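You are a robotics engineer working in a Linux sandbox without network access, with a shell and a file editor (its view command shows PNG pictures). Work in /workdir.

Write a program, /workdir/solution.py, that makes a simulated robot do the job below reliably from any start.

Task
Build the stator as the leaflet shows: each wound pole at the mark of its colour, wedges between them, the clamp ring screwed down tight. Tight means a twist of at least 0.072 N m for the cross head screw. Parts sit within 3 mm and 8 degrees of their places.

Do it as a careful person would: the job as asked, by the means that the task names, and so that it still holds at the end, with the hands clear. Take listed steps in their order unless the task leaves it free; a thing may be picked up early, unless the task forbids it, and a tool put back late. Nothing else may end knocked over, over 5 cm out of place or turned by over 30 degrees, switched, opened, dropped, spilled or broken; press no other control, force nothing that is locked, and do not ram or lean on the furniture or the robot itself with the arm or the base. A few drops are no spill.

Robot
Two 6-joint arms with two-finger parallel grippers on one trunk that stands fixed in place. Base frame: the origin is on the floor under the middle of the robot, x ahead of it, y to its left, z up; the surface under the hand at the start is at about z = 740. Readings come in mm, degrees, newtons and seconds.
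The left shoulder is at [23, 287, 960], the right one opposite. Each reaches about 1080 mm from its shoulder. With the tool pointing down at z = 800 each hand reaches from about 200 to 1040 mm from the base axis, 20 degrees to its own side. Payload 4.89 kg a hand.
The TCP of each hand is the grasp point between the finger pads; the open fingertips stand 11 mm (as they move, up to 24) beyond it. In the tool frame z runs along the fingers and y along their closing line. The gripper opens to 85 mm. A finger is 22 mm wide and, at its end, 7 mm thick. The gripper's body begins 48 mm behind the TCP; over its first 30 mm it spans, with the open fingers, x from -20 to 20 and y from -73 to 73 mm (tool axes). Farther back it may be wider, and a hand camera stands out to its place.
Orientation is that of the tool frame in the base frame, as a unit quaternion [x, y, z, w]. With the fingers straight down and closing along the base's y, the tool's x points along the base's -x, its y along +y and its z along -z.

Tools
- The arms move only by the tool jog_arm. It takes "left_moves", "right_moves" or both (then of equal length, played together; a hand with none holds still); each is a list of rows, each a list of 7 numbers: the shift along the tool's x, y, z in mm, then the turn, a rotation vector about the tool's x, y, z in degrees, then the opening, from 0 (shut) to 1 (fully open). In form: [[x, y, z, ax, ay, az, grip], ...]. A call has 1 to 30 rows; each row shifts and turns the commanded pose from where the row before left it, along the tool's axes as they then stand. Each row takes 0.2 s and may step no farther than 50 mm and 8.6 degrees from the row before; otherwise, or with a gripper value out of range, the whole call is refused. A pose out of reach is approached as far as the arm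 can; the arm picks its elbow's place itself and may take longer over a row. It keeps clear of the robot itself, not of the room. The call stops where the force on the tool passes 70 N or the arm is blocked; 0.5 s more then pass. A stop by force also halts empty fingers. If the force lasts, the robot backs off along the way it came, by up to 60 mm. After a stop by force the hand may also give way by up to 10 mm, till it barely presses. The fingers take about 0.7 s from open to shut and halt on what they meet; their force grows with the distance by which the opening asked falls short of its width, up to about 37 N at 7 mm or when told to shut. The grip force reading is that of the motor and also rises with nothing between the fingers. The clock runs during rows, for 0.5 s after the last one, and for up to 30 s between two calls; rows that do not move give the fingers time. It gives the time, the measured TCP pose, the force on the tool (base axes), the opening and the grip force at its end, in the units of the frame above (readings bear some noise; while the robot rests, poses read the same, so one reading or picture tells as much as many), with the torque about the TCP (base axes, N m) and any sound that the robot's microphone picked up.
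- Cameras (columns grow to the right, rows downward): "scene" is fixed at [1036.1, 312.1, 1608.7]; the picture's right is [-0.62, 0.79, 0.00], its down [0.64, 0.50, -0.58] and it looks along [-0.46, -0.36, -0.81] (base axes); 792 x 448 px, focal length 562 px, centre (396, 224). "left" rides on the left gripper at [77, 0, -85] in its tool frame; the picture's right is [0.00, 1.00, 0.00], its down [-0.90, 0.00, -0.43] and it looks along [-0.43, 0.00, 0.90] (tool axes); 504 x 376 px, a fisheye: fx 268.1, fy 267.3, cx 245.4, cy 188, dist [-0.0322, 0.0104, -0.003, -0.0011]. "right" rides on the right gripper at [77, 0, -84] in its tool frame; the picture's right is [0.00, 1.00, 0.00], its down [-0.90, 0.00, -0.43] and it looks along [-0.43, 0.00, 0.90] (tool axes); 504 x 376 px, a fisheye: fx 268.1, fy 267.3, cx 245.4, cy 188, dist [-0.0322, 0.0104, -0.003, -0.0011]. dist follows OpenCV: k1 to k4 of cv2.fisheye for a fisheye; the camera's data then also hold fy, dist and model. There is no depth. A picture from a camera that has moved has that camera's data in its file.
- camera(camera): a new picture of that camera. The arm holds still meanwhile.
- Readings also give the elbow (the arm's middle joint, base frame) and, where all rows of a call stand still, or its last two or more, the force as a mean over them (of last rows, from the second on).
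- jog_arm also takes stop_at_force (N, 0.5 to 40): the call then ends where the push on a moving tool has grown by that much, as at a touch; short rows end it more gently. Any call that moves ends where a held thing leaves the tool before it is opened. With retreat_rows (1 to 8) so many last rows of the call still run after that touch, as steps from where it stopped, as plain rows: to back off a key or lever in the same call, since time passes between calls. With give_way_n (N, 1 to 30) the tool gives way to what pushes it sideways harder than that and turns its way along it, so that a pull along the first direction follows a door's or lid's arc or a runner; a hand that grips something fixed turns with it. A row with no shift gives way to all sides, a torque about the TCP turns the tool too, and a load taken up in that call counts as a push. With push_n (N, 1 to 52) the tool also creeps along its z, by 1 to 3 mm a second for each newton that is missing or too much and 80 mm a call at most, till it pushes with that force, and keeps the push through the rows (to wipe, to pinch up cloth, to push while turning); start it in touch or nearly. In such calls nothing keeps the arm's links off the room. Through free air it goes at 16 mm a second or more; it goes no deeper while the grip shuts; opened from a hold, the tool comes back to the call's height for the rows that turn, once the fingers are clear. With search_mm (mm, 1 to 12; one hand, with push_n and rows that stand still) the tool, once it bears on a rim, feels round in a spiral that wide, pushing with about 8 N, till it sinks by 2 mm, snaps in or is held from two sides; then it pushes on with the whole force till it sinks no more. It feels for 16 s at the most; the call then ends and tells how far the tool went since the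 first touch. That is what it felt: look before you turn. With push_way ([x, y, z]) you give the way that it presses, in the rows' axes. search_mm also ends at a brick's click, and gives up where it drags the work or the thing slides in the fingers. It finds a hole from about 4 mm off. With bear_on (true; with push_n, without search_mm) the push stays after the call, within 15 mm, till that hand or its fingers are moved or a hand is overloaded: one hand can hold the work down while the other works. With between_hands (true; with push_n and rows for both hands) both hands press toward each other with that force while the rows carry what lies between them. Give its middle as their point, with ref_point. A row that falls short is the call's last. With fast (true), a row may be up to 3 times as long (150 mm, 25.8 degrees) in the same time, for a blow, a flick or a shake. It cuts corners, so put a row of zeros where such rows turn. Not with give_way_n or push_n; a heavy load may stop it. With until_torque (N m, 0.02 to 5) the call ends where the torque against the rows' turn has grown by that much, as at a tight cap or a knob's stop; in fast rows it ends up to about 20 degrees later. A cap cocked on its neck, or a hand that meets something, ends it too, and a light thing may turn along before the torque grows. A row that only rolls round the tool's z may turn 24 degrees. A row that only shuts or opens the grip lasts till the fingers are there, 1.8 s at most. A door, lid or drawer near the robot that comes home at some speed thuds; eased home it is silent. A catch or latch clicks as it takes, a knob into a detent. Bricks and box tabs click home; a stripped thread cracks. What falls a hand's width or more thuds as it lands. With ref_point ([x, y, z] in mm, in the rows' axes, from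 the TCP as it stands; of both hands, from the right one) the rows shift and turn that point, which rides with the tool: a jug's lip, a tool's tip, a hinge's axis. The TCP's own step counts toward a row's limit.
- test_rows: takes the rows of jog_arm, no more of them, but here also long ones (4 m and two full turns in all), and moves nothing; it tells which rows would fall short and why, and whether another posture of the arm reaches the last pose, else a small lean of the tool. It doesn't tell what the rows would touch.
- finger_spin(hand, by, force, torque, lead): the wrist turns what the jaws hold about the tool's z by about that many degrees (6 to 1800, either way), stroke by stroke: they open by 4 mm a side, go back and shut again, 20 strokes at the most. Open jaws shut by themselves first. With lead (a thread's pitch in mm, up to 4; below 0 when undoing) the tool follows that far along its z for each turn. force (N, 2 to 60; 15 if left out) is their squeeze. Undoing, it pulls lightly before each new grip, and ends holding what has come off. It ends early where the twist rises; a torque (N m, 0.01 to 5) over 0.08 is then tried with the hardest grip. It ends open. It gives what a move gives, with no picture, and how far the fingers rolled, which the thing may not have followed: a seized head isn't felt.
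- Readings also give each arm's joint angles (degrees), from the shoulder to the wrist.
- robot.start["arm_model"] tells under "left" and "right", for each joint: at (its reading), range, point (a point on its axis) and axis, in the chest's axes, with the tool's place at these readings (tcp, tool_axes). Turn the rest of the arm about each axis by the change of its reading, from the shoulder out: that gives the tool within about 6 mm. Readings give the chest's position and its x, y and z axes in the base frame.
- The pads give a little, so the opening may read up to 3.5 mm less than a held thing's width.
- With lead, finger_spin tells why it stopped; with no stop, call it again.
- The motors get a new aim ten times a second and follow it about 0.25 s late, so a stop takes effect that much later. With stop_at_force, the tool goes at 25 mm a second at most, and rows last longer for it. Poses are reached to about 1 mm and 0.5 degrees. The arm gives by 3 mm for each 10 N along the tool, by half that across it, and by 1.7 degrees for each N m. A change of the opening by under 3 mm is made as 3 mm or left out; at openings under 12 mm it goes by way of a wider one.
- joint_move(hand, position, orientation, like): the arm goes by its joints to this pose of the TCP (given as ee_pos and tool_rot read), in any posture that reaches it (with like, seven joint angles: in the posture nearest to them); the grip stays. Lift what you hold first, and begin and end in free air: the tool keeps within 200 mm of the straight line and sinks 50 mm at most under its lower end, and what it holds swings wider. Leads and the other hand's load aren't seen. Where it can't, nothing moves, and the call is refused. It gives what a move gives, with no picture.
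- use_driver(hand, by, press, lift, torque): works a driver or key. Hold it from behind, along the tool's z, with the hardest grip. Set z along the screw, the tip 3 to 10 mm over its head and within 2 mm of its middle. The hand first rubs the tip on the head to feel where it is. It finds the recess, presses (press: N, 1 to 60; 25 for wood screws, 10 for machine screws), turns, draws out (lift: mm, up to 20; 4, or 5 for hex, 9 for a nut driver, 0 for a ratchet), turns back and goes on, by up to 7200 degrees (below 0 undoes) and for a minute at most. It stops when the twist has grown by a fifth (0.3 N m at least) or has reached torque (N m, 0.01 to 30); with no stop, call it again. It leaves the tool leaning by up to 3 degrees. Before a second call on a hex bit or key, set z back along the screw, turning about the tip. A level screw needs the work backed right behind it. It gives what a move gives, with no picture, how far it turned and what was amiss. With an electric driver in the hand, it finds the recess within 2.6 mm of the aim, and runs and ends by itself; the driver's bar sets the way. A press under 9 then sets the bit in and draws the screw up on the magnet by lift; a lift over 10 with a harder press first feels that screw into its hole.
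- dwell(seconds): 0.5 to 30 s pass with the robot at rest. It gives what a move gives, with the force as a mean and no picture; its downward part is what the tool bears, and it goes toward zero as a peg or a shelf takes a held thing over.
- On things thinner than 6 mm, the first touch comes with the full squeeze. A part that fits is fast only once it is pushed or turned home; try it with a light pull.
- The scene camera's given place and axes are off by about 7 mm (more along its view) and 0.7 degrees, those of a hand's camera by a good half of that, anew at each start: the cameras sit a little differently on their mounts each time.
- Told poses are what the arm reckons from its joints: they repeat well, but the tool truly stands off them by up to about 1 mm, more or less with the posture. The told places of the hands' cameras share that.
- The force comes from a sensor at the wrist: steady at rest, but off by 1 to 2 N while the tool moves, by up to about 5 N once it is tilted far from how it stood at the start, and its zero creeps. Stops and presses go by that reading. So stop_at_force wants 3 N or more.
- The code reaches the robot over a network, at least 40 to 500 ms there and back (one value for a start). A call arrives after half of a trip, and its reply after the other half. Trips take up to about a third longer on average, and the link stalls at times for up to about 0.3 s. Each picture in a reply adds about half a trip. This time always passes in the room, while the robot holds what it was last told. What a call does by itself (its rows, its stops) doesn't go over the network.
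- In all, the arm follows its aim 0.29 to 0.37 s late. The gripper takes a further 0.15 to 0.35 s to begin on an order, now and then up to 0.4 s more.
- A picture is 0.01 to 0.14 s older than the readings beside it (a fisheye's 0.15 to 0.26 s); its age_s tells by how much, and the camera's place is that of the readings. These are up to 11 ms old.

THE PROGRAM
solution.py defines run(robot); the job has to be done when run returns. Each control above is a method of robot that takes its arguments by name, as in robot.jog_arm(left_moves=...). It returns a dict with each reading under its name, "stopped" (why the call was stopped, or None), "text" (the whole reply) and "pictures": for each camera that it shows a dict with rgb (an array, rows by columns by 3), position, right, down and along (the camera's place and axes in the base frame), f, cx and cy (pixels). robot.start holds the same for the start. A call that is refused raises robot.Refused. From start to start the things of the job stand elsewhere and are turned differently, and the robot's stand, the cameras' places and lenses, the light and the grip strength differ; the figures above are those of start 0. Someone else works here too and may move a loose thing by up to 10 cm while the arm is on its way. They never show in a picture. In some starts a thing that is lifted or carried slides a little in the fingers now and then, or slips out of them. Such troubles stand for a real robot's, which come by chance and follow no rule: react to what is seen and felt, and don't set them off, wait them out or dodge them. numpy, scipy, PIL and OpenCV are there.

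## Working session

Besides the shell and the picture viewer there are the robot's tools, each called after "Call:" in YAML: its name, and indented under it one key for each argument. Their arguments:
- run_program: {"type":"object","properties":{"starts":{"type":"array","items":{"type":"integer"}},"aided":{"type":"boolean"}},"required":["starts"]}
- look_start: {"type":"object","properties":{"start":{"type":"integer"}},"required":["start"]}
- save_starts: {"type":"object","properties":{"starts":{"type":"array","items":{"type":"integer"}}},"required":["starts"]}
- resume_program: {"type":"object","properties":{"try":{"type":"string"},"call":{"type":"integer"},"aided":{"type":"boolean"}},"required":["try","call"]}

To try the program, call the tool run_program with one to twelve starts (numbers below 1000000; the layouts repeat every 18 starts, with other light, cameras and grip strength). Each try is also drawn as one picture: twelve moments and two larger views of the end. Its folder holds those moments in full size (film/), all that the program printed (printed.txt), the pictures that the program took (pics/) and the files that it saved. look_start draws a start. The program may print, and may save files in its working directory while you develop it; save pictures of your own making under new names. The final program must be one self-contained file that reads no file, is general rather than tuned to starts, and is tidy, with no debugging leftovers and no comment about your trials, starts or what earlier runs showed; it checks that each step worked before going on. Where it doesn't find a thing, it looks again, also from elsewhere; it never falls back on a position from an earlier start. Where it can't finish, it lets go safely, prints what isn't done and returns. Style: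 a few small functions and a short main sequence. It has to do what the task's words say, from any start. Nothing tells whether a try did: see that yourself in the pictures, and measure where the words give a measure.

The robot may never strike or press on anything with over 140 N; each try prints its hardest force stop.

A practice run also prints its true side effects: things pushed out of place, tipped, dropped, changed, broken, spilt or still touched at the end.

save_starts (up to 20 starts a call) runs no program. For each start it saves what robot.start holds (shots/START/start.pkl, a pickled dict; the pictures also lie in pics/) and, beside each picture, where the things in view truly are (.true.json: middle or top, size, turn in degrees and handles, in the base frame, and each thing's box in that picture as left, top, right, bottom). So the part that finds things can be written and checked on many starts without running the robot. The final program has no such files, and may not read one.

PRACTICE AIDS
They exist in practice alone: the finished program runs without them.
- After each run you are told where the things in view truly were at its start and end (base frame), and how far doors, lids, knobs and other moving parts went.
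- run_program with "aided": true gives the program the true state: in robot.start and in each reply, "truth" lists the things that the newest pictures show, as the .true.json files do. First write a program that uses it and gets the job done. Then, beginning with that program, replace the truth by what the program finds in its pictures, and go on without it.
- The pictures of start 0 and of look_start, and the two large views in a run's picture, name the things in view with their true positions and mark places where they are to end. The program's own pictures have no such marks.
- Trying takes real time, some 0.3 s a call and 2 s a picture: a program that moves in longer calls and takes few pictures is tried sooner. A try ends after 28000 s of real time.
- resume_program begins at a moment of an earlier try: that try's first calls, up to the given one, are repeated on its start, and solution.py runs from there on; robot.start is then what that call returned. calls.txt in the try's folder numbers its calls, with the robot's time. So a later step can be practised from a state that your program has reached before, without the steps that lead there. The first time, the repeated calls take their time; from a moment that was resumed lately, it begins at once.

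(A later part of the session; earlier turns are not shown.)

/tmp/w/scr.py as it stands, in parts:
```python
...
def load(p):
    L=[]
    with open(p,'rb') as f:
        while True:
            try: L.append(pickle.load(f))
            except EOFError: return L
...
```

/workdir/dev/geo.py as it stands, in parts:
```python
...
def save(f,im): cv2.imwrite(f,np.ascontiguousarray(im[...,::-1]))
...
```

Call:
run_program:
  starts: [12007,12008,12009,12010,12011,12012,12013]
  aided: false

```text
start 12007: the program ran to its end; ended at 1808 s after 982 calls; force stops 0; side effects: none; picture: runs/064_start12007/film.png
truly, at the start (base frame, mm): insulating disc middle [818.0, -200.0, 749.0], turned 121.0 degrees; red wound pole middle [754.0, 17.0, 768.0], turned -112.0 degrees; yellow wound pole middle [802.0, -80.0, 768.0], turned -70.0 degrees; blue wound pole middle [950.0, -95.0, 768.0], turned -57.0 degrees; red wound pole middle [862.0, -67.0, 768.0], turned -67.0 degrees; yellow wound pole middle [743.0, 95.0, 768.0], turned -119.0 degrees; blue wound pole middle [920.0, 66.0, 768.0], turned -103.0 degrees; slot wedge middle [500.0, 6.0, 771.0], turned -90.0 degrees; slot wedge middle [450.0, 6.0, 771.0], turned -90.0 degrees; slot wedge middle [400.0, 6.0, 771.0], turned -90.0 degrees; slot wedge middle [500.0, -44.0, 771.0], turned -90.0 degrees; slot wedge middle [450.0, -44.0, 771.0], turned -90.0 degrees; slot wedge middle [400.0, -44.0, 771.0], turned -90.0 degrees; clamp ring middle [453.0, -192.0, 745.0], turned -114.0 degrees; cross head screw middle [506.0, 75.0, 753.0], turned -180.0 degrees; cross head screw middle [470.0, 75.0, 753.0], turned -180.0 degrees
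truly, at the end (base frame, mm): insulating disc middle [660.0, -115.0, 757.0], turned 120.0 degrees; red wound pole middle [618.0, -114.0, 778.0], turned -180.0 degrees; yellow wound pole middle [639.0, -151.0, 778.0], turned -120.0 degrees; blue wound pole middle [639.0, -79.0, 778.0], turned 120.0 degrees; red wound pole middle [702.0, -115.0, 778.0], turned 1.0 degrees; yellow wound pole middle [681.0, -78.0, 778.0], turned 60.0 degrees; blue wound pole middle [682.0, -152.0, 778.0], turned -60.0 degrees; slot wedge middle [661.0, -159.0, 777.0], turned -90.0 degrees; slot wedge middle [698.0, -93.0, 777.0], turned 32.0 degrees; slot wedge middle [622.0, -92.0, 777.0], turned 150.0 degrees; slot wedge middle [622.0, -137.0, 777.0], turned -150.0 degrees; slot wedge middle [699.0, -137.0, 777.0], turned -30.0 degrees; slot wedge middle [660.0, -70.0, 777.0], turned 90.0 degrees; clamp ring middle [660.0, -124.0, 793.0], turned -180.0 degrees; cross head screw middle [594.0, -77.0, 789.0], turned 104.0 degrees; cross head screw middle [660.0, -191.0, 789.0], turned 92.0 degrees
The stator is built and its screws are tight.

start 12008: the program ran to its end; ended at 2313 s after 1318 calls; force stops 0; side effects: none; picture: runs/064_start12008/film.png
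truly, at the start (base frame, mm): insulating disc middle [995.0, 73.0, 749.0], turned -117.0 degrees; red wound pole middle [735.0, -21.0, 768.0], turned -5.0 degrees; yellow wound pole middle [680.0, 73.0, 768.0], turned -144.0 degrees; blue wound pole middle [816.0, 243.0, 768.0], turned 13.0 degrees; red wound pole middle [838.0, 116.0, 768.0], turned -21.0 degrees; yellow wound pole middle [783.0, 95.0, 768.0], turned 3.0 degrees; blue wound pole middle [706.0, 145.0, 768.0], turned -1.0 degrees; slot wedge middle [744.0, -250.0, 771.0], turned 0.0 degrees; slot wedge middle [744.0, -300.0, 771.0], turned 0.0 degrees; slot wedge middle [744.0, -350.0, 771.0], turned 0.0 degrees; slot wedge middle [794.0, -250.0, 771.0], turned 0.0 degrees; slot wedge middle [794.0, -300.0, 771.0], turned 0.0 degrees; slot wedge middle [794.0, -350.0, 771.0], turned 0.0 degrees; clamp ring middle [950.0, -318.0, 745.0], turned -39.0 degrees; cross head screw middle [675.0, -244.0, 753.0], turned -90.0 degrees; cross screwdriver middle [927.0, 194.0, 848.0], turned -109.0 degrees
truly, at the end (base frame, mm): insulating disc middle [865.0, -90.0, 757.0], turned -116.0 degrees; red wound pole middle [865.0, -132.0, 778.0], turned -91.0 degrees; yellow wound pole middle [829.0, -69.0, 778.0], turned 150.0 degrees; blue wound pole middle [902.0, -69.0, 778.0], turned 30.0 degrees; red wound pole middle [865.0, -49.0, 778.0], turned 90.0 degrees; yellow wound pole middle [901.0, -111.0, 778.0], turned -29.0 degrees; blue wound pole middle [828.0, -112.0, 778.0], turned -150.0 degrees; slot wedge middle [887.0, -52.0, 777.0], turned 59.0 degrees; slot wedge middle [908.0, -90.0, 777.0], turned 1.0 degrees; slot wedge middle [821.0, -90.0, 777.0], turned -179.0 degrees; slot wedge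 middle [843.0, -53.0, 777.0], turned 120.0 degrees; slot wedge middle [887.0, -129.0, 777.0], turned -59.0 degrees; slot wedge middle [843.0, -129.0, 777.0], turned -120.0 degrees; clamp ring middle [861.0, -82.0, 793.0], turned 30.0 degrees; cross head screw middle [827.0, -156.0, 789.0], turned -142.0 degrees; cross head screw middle [941.0, -90.0, 789.0], turned -155.0 degrees
Looking again: the fingers got no hold of the red pole.
The stator is built and its screws are tight.

start 12009: the program ran to its end; ended at 2490 s after 1074 calls; force stops 0; side effects: none; picture: runs/064_start12009/film.png
truly, at the start (base frame, mm): insulating disc middle [812.0, -221.0, 749.0], turned -141.0 degrees; red wound pole middle [817.0, -105.0, 768.0], turned -95.0 degrees; yellow wound pole middle [889.0, -87.0, 768.0], turned -95.0 degrees; blue wound pole middle [942.0, -69.0, 768.0], turned -83.0 degrees; red wound pole middle [743.0, 104.0, 768.0], turned -107.0 degrees; yellow wound pole middle [817.0, 8.0, 768.0], turned -75.0 degrees; blue wound pole middle [836.0, 94.0, 768.0], turned -100.0 degrees; slot wedge middle [500.0, 5.0, 771.0], turned -90.0 degrees; slot wedge middle [450.0, 5.0, 771.0], turned -90.0 degrees; slot wedge middle [400.0, 5.0, 771.0], turned -90.0 degrees; slot wedge middle [500.0, -45.0, 771.0], turned -90.0 degrees; slot wedge middle [450.0, -45.0, 771.0], turned -90.0 degrees; slot wedge middle [400.0, -45.0, 771.0], turned -90.0 degrees; clamp ring middle [432.0, -198.0, 745.0], turned 169.0 degrees; cross head screw middle [506.0, 75.0, 753.0], turned 180.0 degrees; cross head screw middle [470.0, 75.0, 753.0], turned 180.0 degrees
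truly, at the end (base frame, mm): insulating disc middle [660.0, -115.0, 757.0], turned -139.0 degrees; red wound pole middle [703.0, -115.0, 778.0], turned 0.0 degrees; yellow wound pole middle [681.0, -79.0, 778.0], turned 60.0 degrees; blue wound pole middle [638.0, -78.0, 778.0], turned 120.0 degrees; red wound pole middle [617.0, -115.0, 778.0], turned -180.0 degrees; yellow wound pole middle [639.0, -152.0, 778.0], turned -120.0 degrees; blue wound pole middle [681.0, -152.0, 778.0], turned -60.0 degrees; slot wedge middle [660.0, -71.0, 777.0], turned 90.0 degrees; slot wedge middle [659.0, -160.0, 777.0], turned -90.0 degrees; slot wedge middle [622.0, -92.0, 777.0], turned 150.0 degrees; slot wedge middle [698.0, -92.0, 777.0], turned 30.0 degrees; slot wedge middle [622.0, -138.0, 777.0], turned -150.0 degrees; slot wedge middle [698.0, -137.0, 777.0], turned -32.0 degrees; clamp ring middle [660.0, -125.0, 793.0], turned -180.0 degrees; cross head screw middle [726.0, -77.0, 789.0], turned 94.0 degrees; cross head screw middle [594.0, -77.0, 789.0], turned 94.0 degrees
Looking again: the disc does not sit in its place.
Looking again: the yellow pole slipped out of the fingers.
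The stator is built and its screws are tight.

start 12010: the program ran to its end; ended at 3249 s after 788 calls; force stops 0; side effects: none; picture: runs/064_start12010/film.png
truly, at the start (base frame, mm): insulating disc middle [962.0, 82.0, 749.0], turned 0.0 degrees; red wound pole middle [740.0, -6.0, 768.0], turned -12.0 degrees; yellow wound pole middle [833.0, 98.0, 768.0], turned 23.0 degrees; blue wound pole middle [868.0, 217.0, 768.0], turned -4.0 degrees; red wound pole middle [652.0, -63.0, 768.0], turned 25.0 degrees; yellow wound pole middle [762.0, 114.0, 768.0], turned 5.0 degrees; blue wound pole middle [859.0, 271.0, 768.0], turned 6.0 degrees; slot wedge middle [745.0, -250.0, 771.0], turned 0.0 degrees; slot wedge middle [745.0, -300.0, 771.0], turned 0.0 degrees; slot wedge middle [745.0, -350.0, 771.0], turned 0.0 degrees; slot wedge middle [795.0, -250.0, 771.0], turned 0.0 degrees; slot wedge middle [795.0, -300.0, 771.0], turned 0.0 degrees; slot wedge middle [795.0, -350.0, 771.0], turned 0.0 degrees; clamp ring middle [940.0, -283.0, 745.0], turned -4.0 degrees; cross head screw middle [675.0, -244.0, 753.0], turned -90.0 degrees; cross head screw middle [675.0, -280.0, 753.0], turned -90.0 degrees
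truly, at the end (base frame, mm): insulating disc middle [865.0, -90.0, 757.0], turned 2.0 degrees; red wound pole middle [865.0, -132.0, 778.0], turned -90.0 degrees; yellow wound pole middle [902.0, -111.0, 778.0], turned -30.0 degrees; blue wound pole middle [868.0, 217.0, 768.0], turned -4.0 degrees; red wound pole middle [865.0, -47.0, 778.0], turned 90.0 degrees; yellow wound pole middle [895.0, 2.0, 765.0], turned -119.0 degrees; blue wound pole middle [859.0, 271.0, 768.0], turned 6.0 degrees; slot wedge middle [745.0, -250.0, 771.0], turned 0.0 degrees; slot wedge middle [745.0, -300.0, 771.0], turned 0.0 degrees; slot wedge middle [745.0, -350.0, 771.0], turned 0.0 degrees; slot wedge middle [795.0, -250.0, 771.0], turned 0.0 degrees; slot wedge middle [795.0, -300.0, 771.0], turned 0.0 degrees; slot wedge middle [795.0, -350.0, 771.0], turned 0.0 degrees; clamp ring middle [940.0, -283.0, 745.0], turned -4.0 degrees
Looking again: the yellow pole slipped out of the fingers.
Looking again: a yellow pole was not found.
Looking again: a yellow pole was not found.
Looking again: a yellow pole was not found.
Looking again: a yellow pole was not found.
Looking again: a yellow pole was not found.
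Looking again: a yellow pole was not found.
Looking again: a yellow pole was not found.
Looking again: a yellow pole was not found.
Looking again: a yellow pole was not found.
Looking again: a yellow pole was not found.
Looking again: a yellow pole was not found.
Looking again: a yellow pole was not found.
Stopped, as a yellow pole was not found. Not done: yellow pole (1 to put in), blue pole (2 to put in), wedge (6 to put in), clamp ring (1 to put in), screw (3 to put in), screw (3 to tighten).

start 12011: the program ran to its end; ended at 1760 s after 961 calls; force stops 0; side effects: none; picture: runs/064_start12011/film.png
truly, at the start (base frame, mm): insulating disc middle [881.0, -196.0, 749.0], turned -129.0 degrees; red wound pole middle [840.0, -71.0, 768.0], turned -74.0 degrees; yellow wound pole middle [918.0, -78.0, 768.0], turned -109.0 degrees; blue wound pole middle [1020.0, -71.0, 768.0], turned -93.0 degrees; red wound pole middle [790.0, 53.0, 768.0], turned -5.0 degrees; yellow wound pole middle [905.0, 65.0, 768.0], turned -83.0 degrees; blue wound pole middle [981.0, 22.0, 768.0], turned -100.0 degrees; slot wedge middle [550.0, 5.0, 771.0], turned -90.0 degrees; slot wedge middle [500.0, 5.0, 771.0], turned -90.0 degrees; slot wedge middle [450.0, 5.0, 771.0], turned -90.0 degrees; slot wedge middle [550.0, -45.0, 771.0], turned -90.0 degrees; slot wedge middle [500.0, -45.0, 771.0], turned -90.0 degrees; slot wedge middle [450.0, -45.0, 771.0], turned -90.0 degrees; clamp ring middle [501.0, -207.0, 745.0], turned -120.0 degrees; cross head screw middle [556.0, 75.0, 753.0], turned 180.0 degrees; cross head screw middle [520.0, 75.0, 753.0], turned 180.0 degrees
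truly, at the end (base frame, mm): insulating disc middle [710.0, -115.0, 757.0], turned -130.0 degrees; red wound pole middle [668.0, -115.0, 778.0], turned -180.0 degrees; yellow wound pole middle [731.0, -79.0, 778.0], turned 60.0 degrees; blue wound pole middle [689.0, -79.0, 778.0], turned 120.0 degrees; red wound pole middle [752.0, -115.0, 778.0], turned 0.0 degrees; yellow wound pole middle [689.0, -152.0, 778.0], turned -120.0 degrees; blue wound pole middle [731.0, -151.0, 778.0], turned -60.0 degrees; slot wedge middle [672.0, -93.0, 777.0], turned 150.0 degrees; slot wedge middle [672.0, -137.0, 777.0], turned -150.0 degrees; slot wedge middle [748.0, -93.0, 777.0], turned 29.0 degrees; slot wedge middle [748.0, -137.0, 777.0], turned -29.0 degrees; slot wedge middle [710.0, -158.0, 777.0], turned -89.0 degrees; slot wedge middle [710.0, -71.0, 777.0], turned 91.0 degrees; clamp ring middle [717.0, -110.0, 793.0], turned -60.0 degrees; cross head screw middle [710.0, -191.0, 789.0], turned 86.0 degrees
The stator is built and its screws are tight.

start 12012: the program ran to its end; ended at 3571 s after 1642 calls; force stops 0; side effects: none; picture: runs/064_start12012/film.png
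truly, at the start (base frame, mm): insulating disc middle [926.0, 73.0, 749.0], turned 135.0 degrees; red wound pole middle [703.0, -10.0, 768.0], turned 17.0 degrees; yellow wound pole middle [802.0, 149.0, 768.0], turned -11.0 degrees; blue wound pole middle [824.0, 250.0, 768.0], turned -1.0 degrees; red wound pole middle [792.0, 59.0, 768.0], turned 5.0 degrees; yellow wound pole middle [733.0, 68.0, 768.0], turned 56.0 degrees; blue wound pole middle [738.0, 219.0, 768.0], turned 7.0 degrees; slot wedge middle [744.0, -250.0, 771.0], turned 0.0 degrees; slot wedge middle [744.0, -300.0, 771.0], turned 0.0 degrees; slot wedge middle [744.0, -350.0, 771.0], turned 0.0 degrees; slot wedge middle [794.0, -250.0, 771.0], turned 0.0 degrees; slot wedge middle [794.0, -300.0, 771.0], turned 0.0 degrees; slot wedge middle [794.0, -350.0, 771.0], turned 0.0 degrees; clamp ring middle [942.0, -299.0, 745.0], turned -24.0 degrees; cross head screw middle [675.0, -244.0, 753.0], turned -90.0 degrees; cross head screw middle [675.0, -280.0, 753.0], turned -90.0 degrees
truly, at the end (base frame, mm): insulating disc middle [865.0, -90.0, 757.0], turned 134.0 degrees; red wound pole middle [865.0, -48.0, 778.0], turned 90.0 degrees; yellow wound pole middle [828.0, -69.0, 778.0], turned 150.0 degrees; blue wound pole middle [902.0, -69.0, 778.0], turned 30.0 degrees; red wound pole middle [865.0, -133.0, 778.0], turned -90.0 degrees; yellow wound pole middle [901.0, -111.0, 778.0], turned -30.0 degrees; blue wound pole middle [829.0, -112.0, 778.0], turned -153.0 degrees; slot wedge middle [821.0, -91.0, 777.0], turned -179.0 degrees; slot wedge middle [910.0, -90.0, 777.0], turned 0.0 degrees; slot wedge middle [887.0, -52.0, 777.0], turned 60.0 degrees; slot wedge middle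 [843.0, -129.0, 777.0], turned -121.0 degrees; slot wedge middle [843.0, -52.0, 777.0], turned 120.0 degrees; slot wedge middle [886.0, -129.0, 777.0], turned -60.0 degrees; clamp ring middle [860.0, -83.0, 793.0], turned 30.0 degrees; cross head screw middle [827.0, -25.0, 789.0], turned -118.0 degrees; cross head screw middle [941.0, -90.0, 789.0], turned -154.0 degrees
Looking again: the fingers got no hold of the yellow pole.
Looking again: the yellow pole slipped out of the fingers.
Looking again: the yellow pole slipped out of the fingers.
Looking again: the yellow pole slipped out of the fingers.
Looking again: the blue pole slipped out of the fingers.
Looking again: a blue pole was not found.
Looking again: the blue pole slipped out of the fingers.
Looking again: the blue pole slipped out of the fingers.
Looking again: the driver slipped out of the fingers.
The stator is built and its screws are tight.

start 12013: the program ran to its end; ended at 2186 s after 1049 calls; force stops 0; side effects: none; picture: runs/064_start12013/film.png
truly, at the start (base frame, mm): insulating disc middle [698.0, 54.0, 749.0], turned -167.0 degrees; red wound pole middle [815.0, -69.0, 768.0], turned -75.0 degrees; yellow wound pole middle [885.0, -75.0, 768.0], turned -20.0 degrees; blue wound pole middle [991.0, -68.0, 768.0], turned -65.0 degrees; red wound pole middle [816.0, 12.0, 768.0], turned -84.0 degrees; yellow wound pole middle [875.0, 51.0, 768.0], turned -63.0 degrees; blue wound pole middle [992.0, -9.0, 768.0], turned -28.0 degrees; slot wedge middle [500.0, 5.0, 771.0], turned -90.0 degrees; slot wedge middle [450.0, 5.0, 771.0], turned -90.0 degrees; slot wedge middle [400.0, 5.0, 771.0], turned -90.0 degrees; slot wedge middle [500.0, -45.0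, 771.0], turned -90.0 degrees; slot wedge middle [450.0, -45.0, 771.0], turned -90.0 degrees; slot wedge middle [400.0, -45.0, 771.0], turned -90.0 degrees; clamp ring middle [428.0, -200.0, 745.0], turned -111.0 degrees; cross head screw middle [506.0, 75.0, 753.0], turned 180.0 degrees; cross head screw middle [470.0, 75.0, 753.0], turned 180.0 degrees
truly, at the end (base frame, mm): insulating disc middle [660.0, -115.0, 757.0], turned -166.0 degrees; red wound pole middle [617.0, -115.0, 778.0], turned -180.0 degrees; yellow wound pole middle [682.0, -78.0, 778.0], turned 61.0 degrees; blue wound pole middle [681.0, -152.0, 778.0], turned -59.0 degrees; red wound pole middle [702.0, -115.0, 778.0], turned 0.0 degrees; yellow wound pole middle [639.0, -151.0, 778.0], turned -120.0 degrees; blue wound pole middle [639.0, -78.0, 778.0], turned 120.0 degrees; slot wedge middle [698.0, -137.0, 777.0], turned -29.0 degrees; slot wedge middle [660.0, -71.0, 777.0], turned 90.0 degrees; slot wedge middle [698.0, -93.0, 777.0], turned 30.0 degrees; slot wedge middle [660.0, -159.0, 777.0], turned -90.0 degrees; slot wedge middle [621.0, -137.0, 777.0], turned -149.0 degrees; slot wedge middle [622.0, -92.0, 777.0], turned 150.0 degrees; clamp ring middle [661.0, -124.0, 793.0], turned 180.0 degrees; cross head screw middle [594.0, -77.0, 789.0], turned 89.0 degrees
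Looking again: the blue pole slipped out of the fingers.
The stator is built and its screws are tight.
```

```bash
cd /workdir; cmp solution.py runs/064_start12010/solution.py && echo same; ls runs/064_start12010/pics | tail -4; grep -n "" runs/064_start12010/calls.txt | sed -n '150,200p' | cut -c1-80 | head -5
```

```text
same
848_right.json
848_right.png
851_right.json
851_right.png
150:150 405.3 s camera
151:151 406.5 s jog_arm
152:152 410.2 s jog_arm
153:153 410.4 s camera
154:154 414.5 s jog_arm
```

View /workdir/runs/064_start12010/film.png

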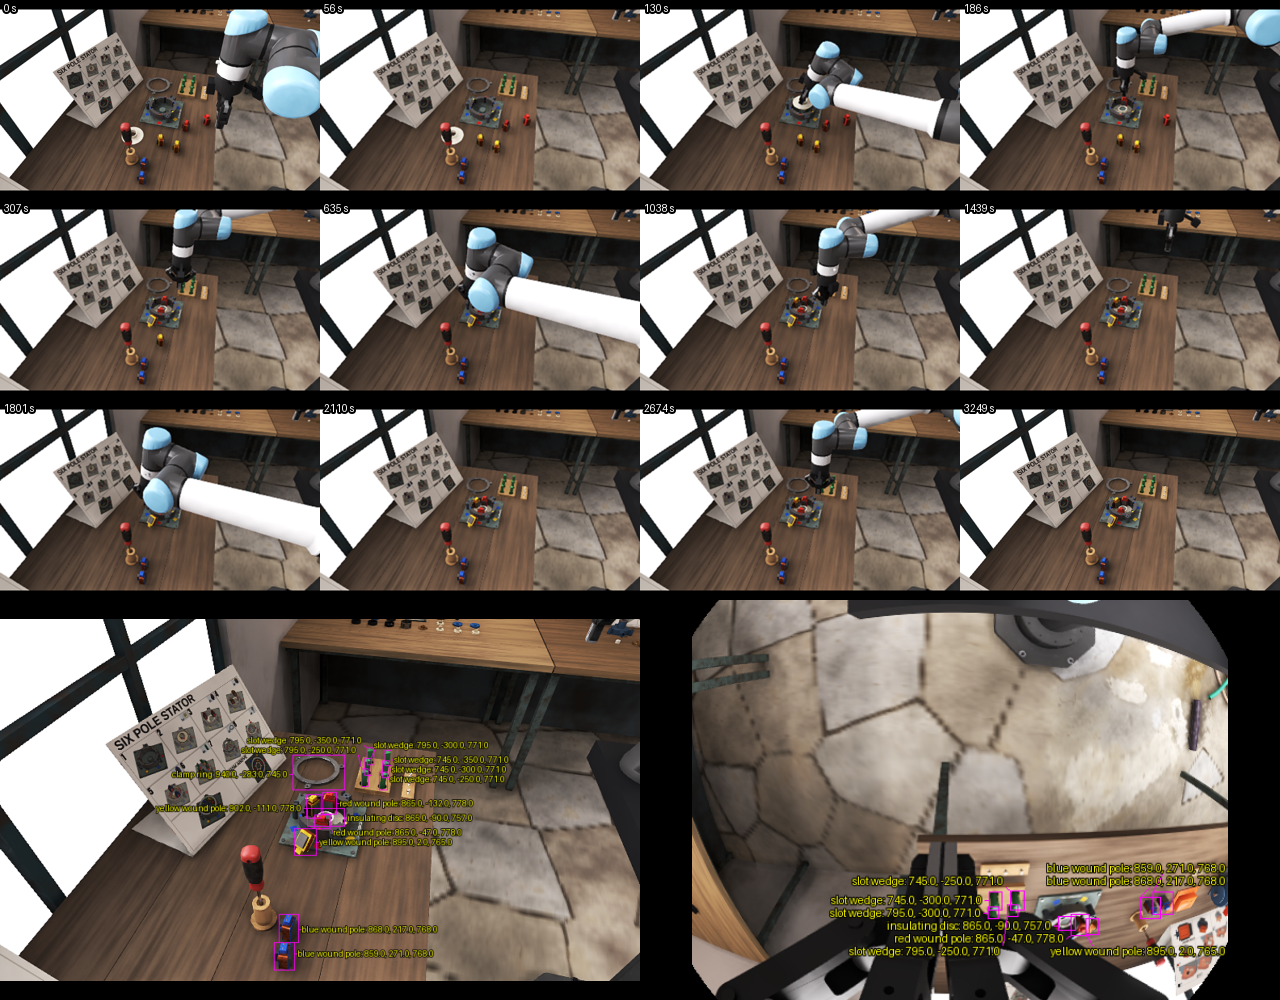

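```bash
cd /workdir; cat > /tmp/w/ends.py <<'E'
import glob, json, os, numpy as np
from PIL import Image, ImageDraw
jigs={12002:(710,-165),12003:(660,-165),12008:(865,-90),12011:(710,-115),12012:(865,-90)}
tiles=[]; ends=[]
for d in sorted(glob.glob('runs/06[34]_start*')):
    s=int(d[-5:])
    if s==12010: continue
    P=np.array([*jigs.get(s,(660,-115)),795.])
    fs=sorted(glob.glob(d+'/pics/*.json'),key=lambda f:int(os.path.basename(f).split('_')[0]))
    for f in fs[::-1]:
        if 'true' in f or 'scene' in f: continue
        p=json.load(open(f)); R=np.array([p['right'],p['down'],p['along']]); q=R@(P-np.array(p['position']))
        if np.linalg.norm(q)<360 and q[2]>0.75*np.linalg.norm(q): break
    r=np.hypot(q[0],q[1]); th=np.arctan2(r,q[2]); u=p['cx']+p['f']*th*q[0]/r; v=p['cy']+p['f']*th*q[1]/r
    h=100*p['f']/np.linalg.norm(q)
    im=Image.open(f[:-5]+'.png').convert('RGB').crop((int(u-h),int(v-h),int(u+h),int(v+h))).resize((330,330),Image.BICUBIC)
    ImageDraw.Draw(im).text((3,3),f"{s} {os.path.basename(f)}",fill='yellow'); tiles.append(im)
    e=Image.open(sorted(glob.glob(d+'/film/*.png'))[-1]).convert('RGB'); w,hh=e.size
    e=e.crop((int(w*.08),int(hh*.25),int(w*.8),int(hh*.98))).resize((460,262),Image.BICUBIC); ImageDraw.Draw(e).text((3,3),str(s),fill='red'); ends.append(e)
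for name,ims,cols in (('/tmp/m.png',tiles,5),('/tmp/m2.png',ends,4)):
    w,h=ims[0].size; W=Image.new('RGB',(w*cols,h*((len(ims)+cols-1)//cols)))
    for n,i in enumerate(ims): W.paste(i,((n%cols)*w,(n//cols)*h))
    W.save(name)
E
timeout 60 python3 /tmp/w/ends.py; grep -n -i "debug\|start[0-9 ][0-9]\|trial\|earlier run\|log(" solution.py | head; head -5 solution.py
```

```text
"""Builds the six pole stator in its jig: disc, poles, wedges, clamp ring and screws.

Things are found by fitting models of their edges and colours to the hand cameras'
pictures. Lengths are in mm and angles in degrees; a pose is a 4 x 4 matrix.
"""
```

View /tmp/m.png

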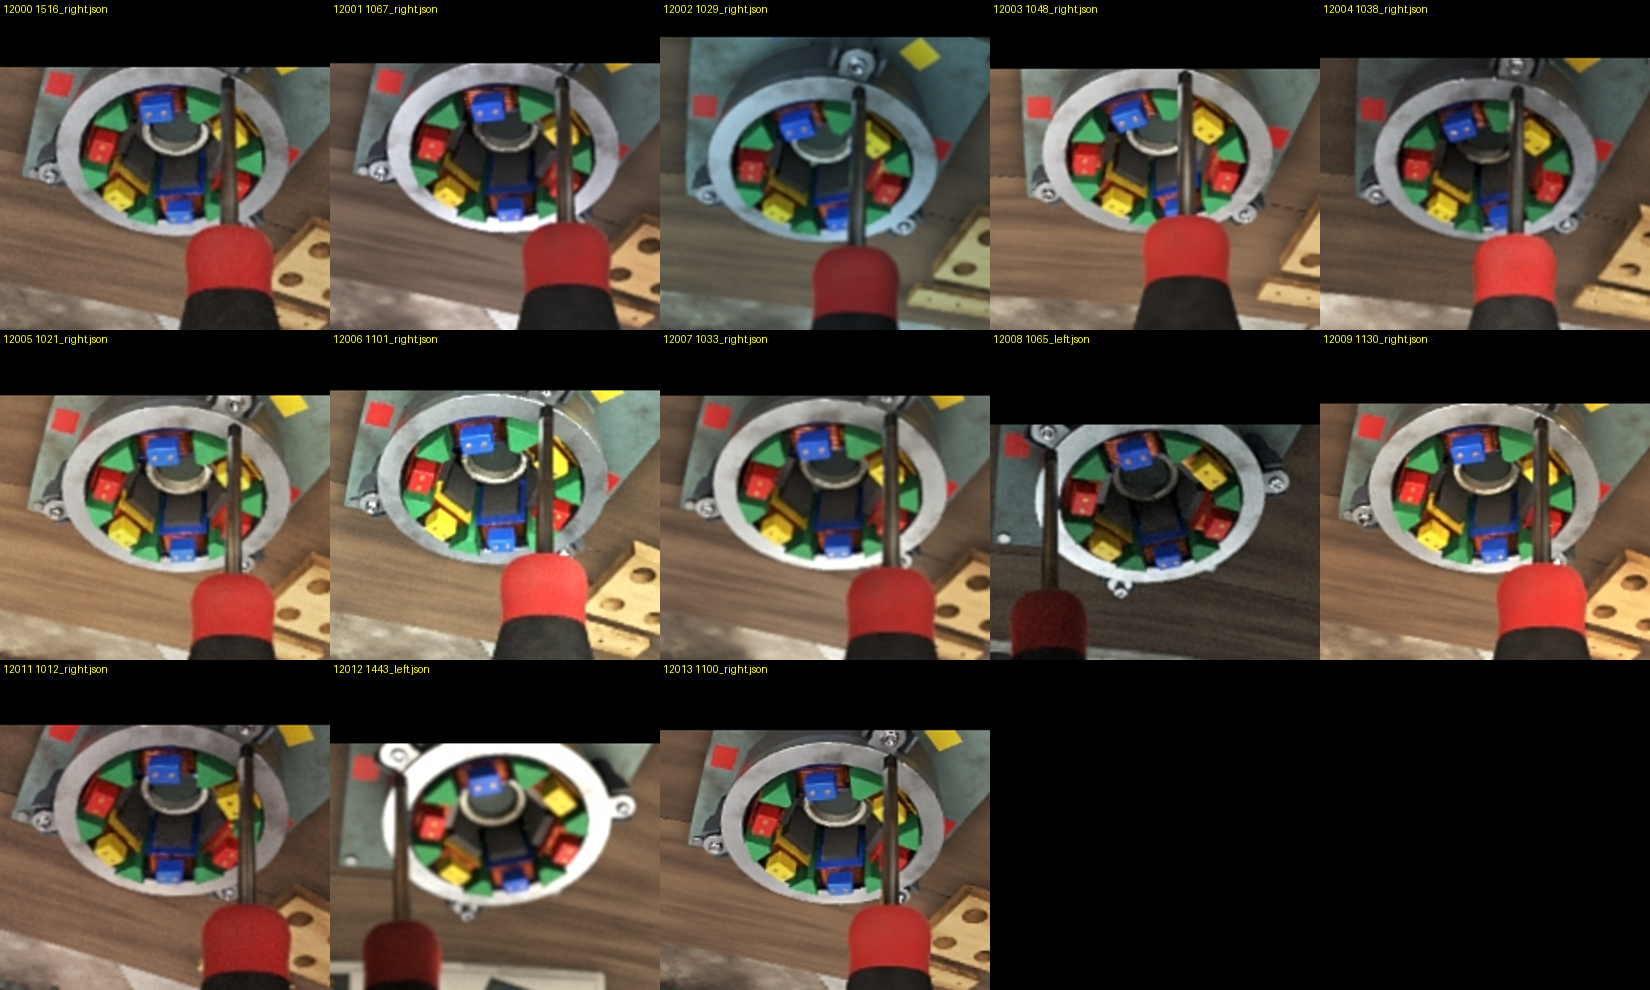

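View /tmp/m2.png

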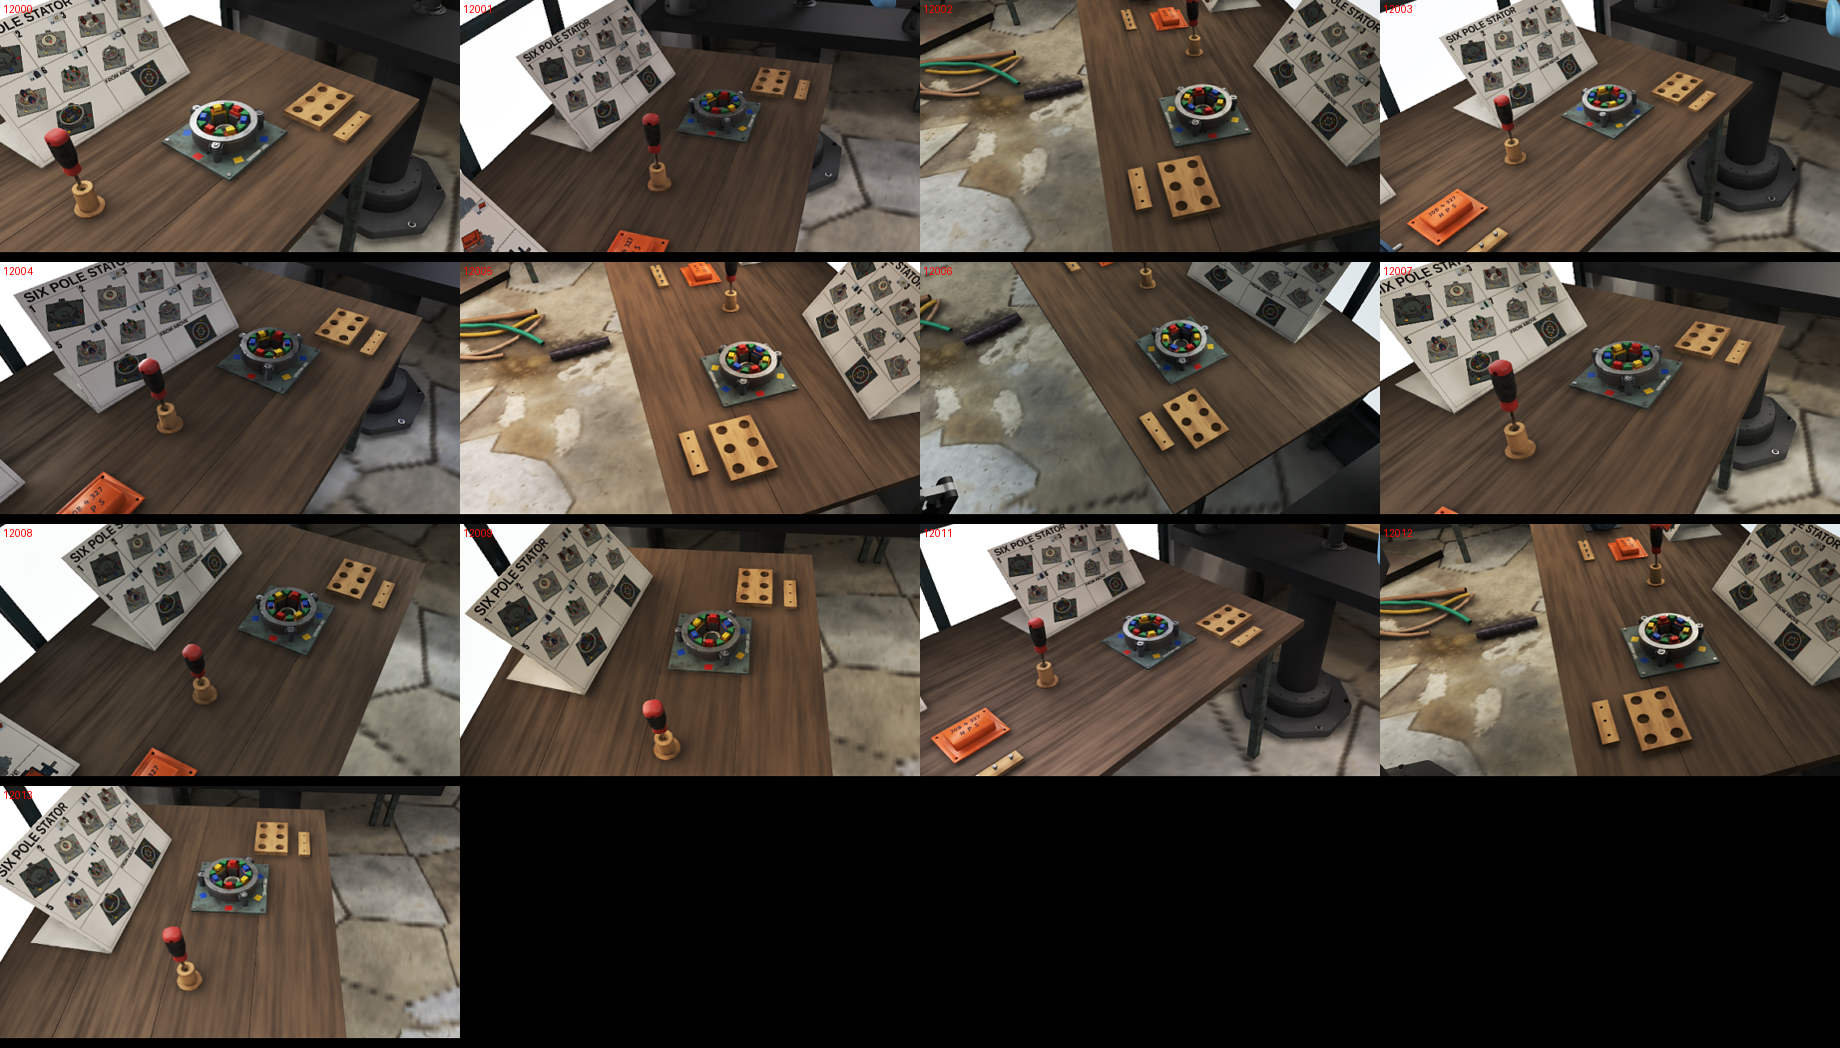

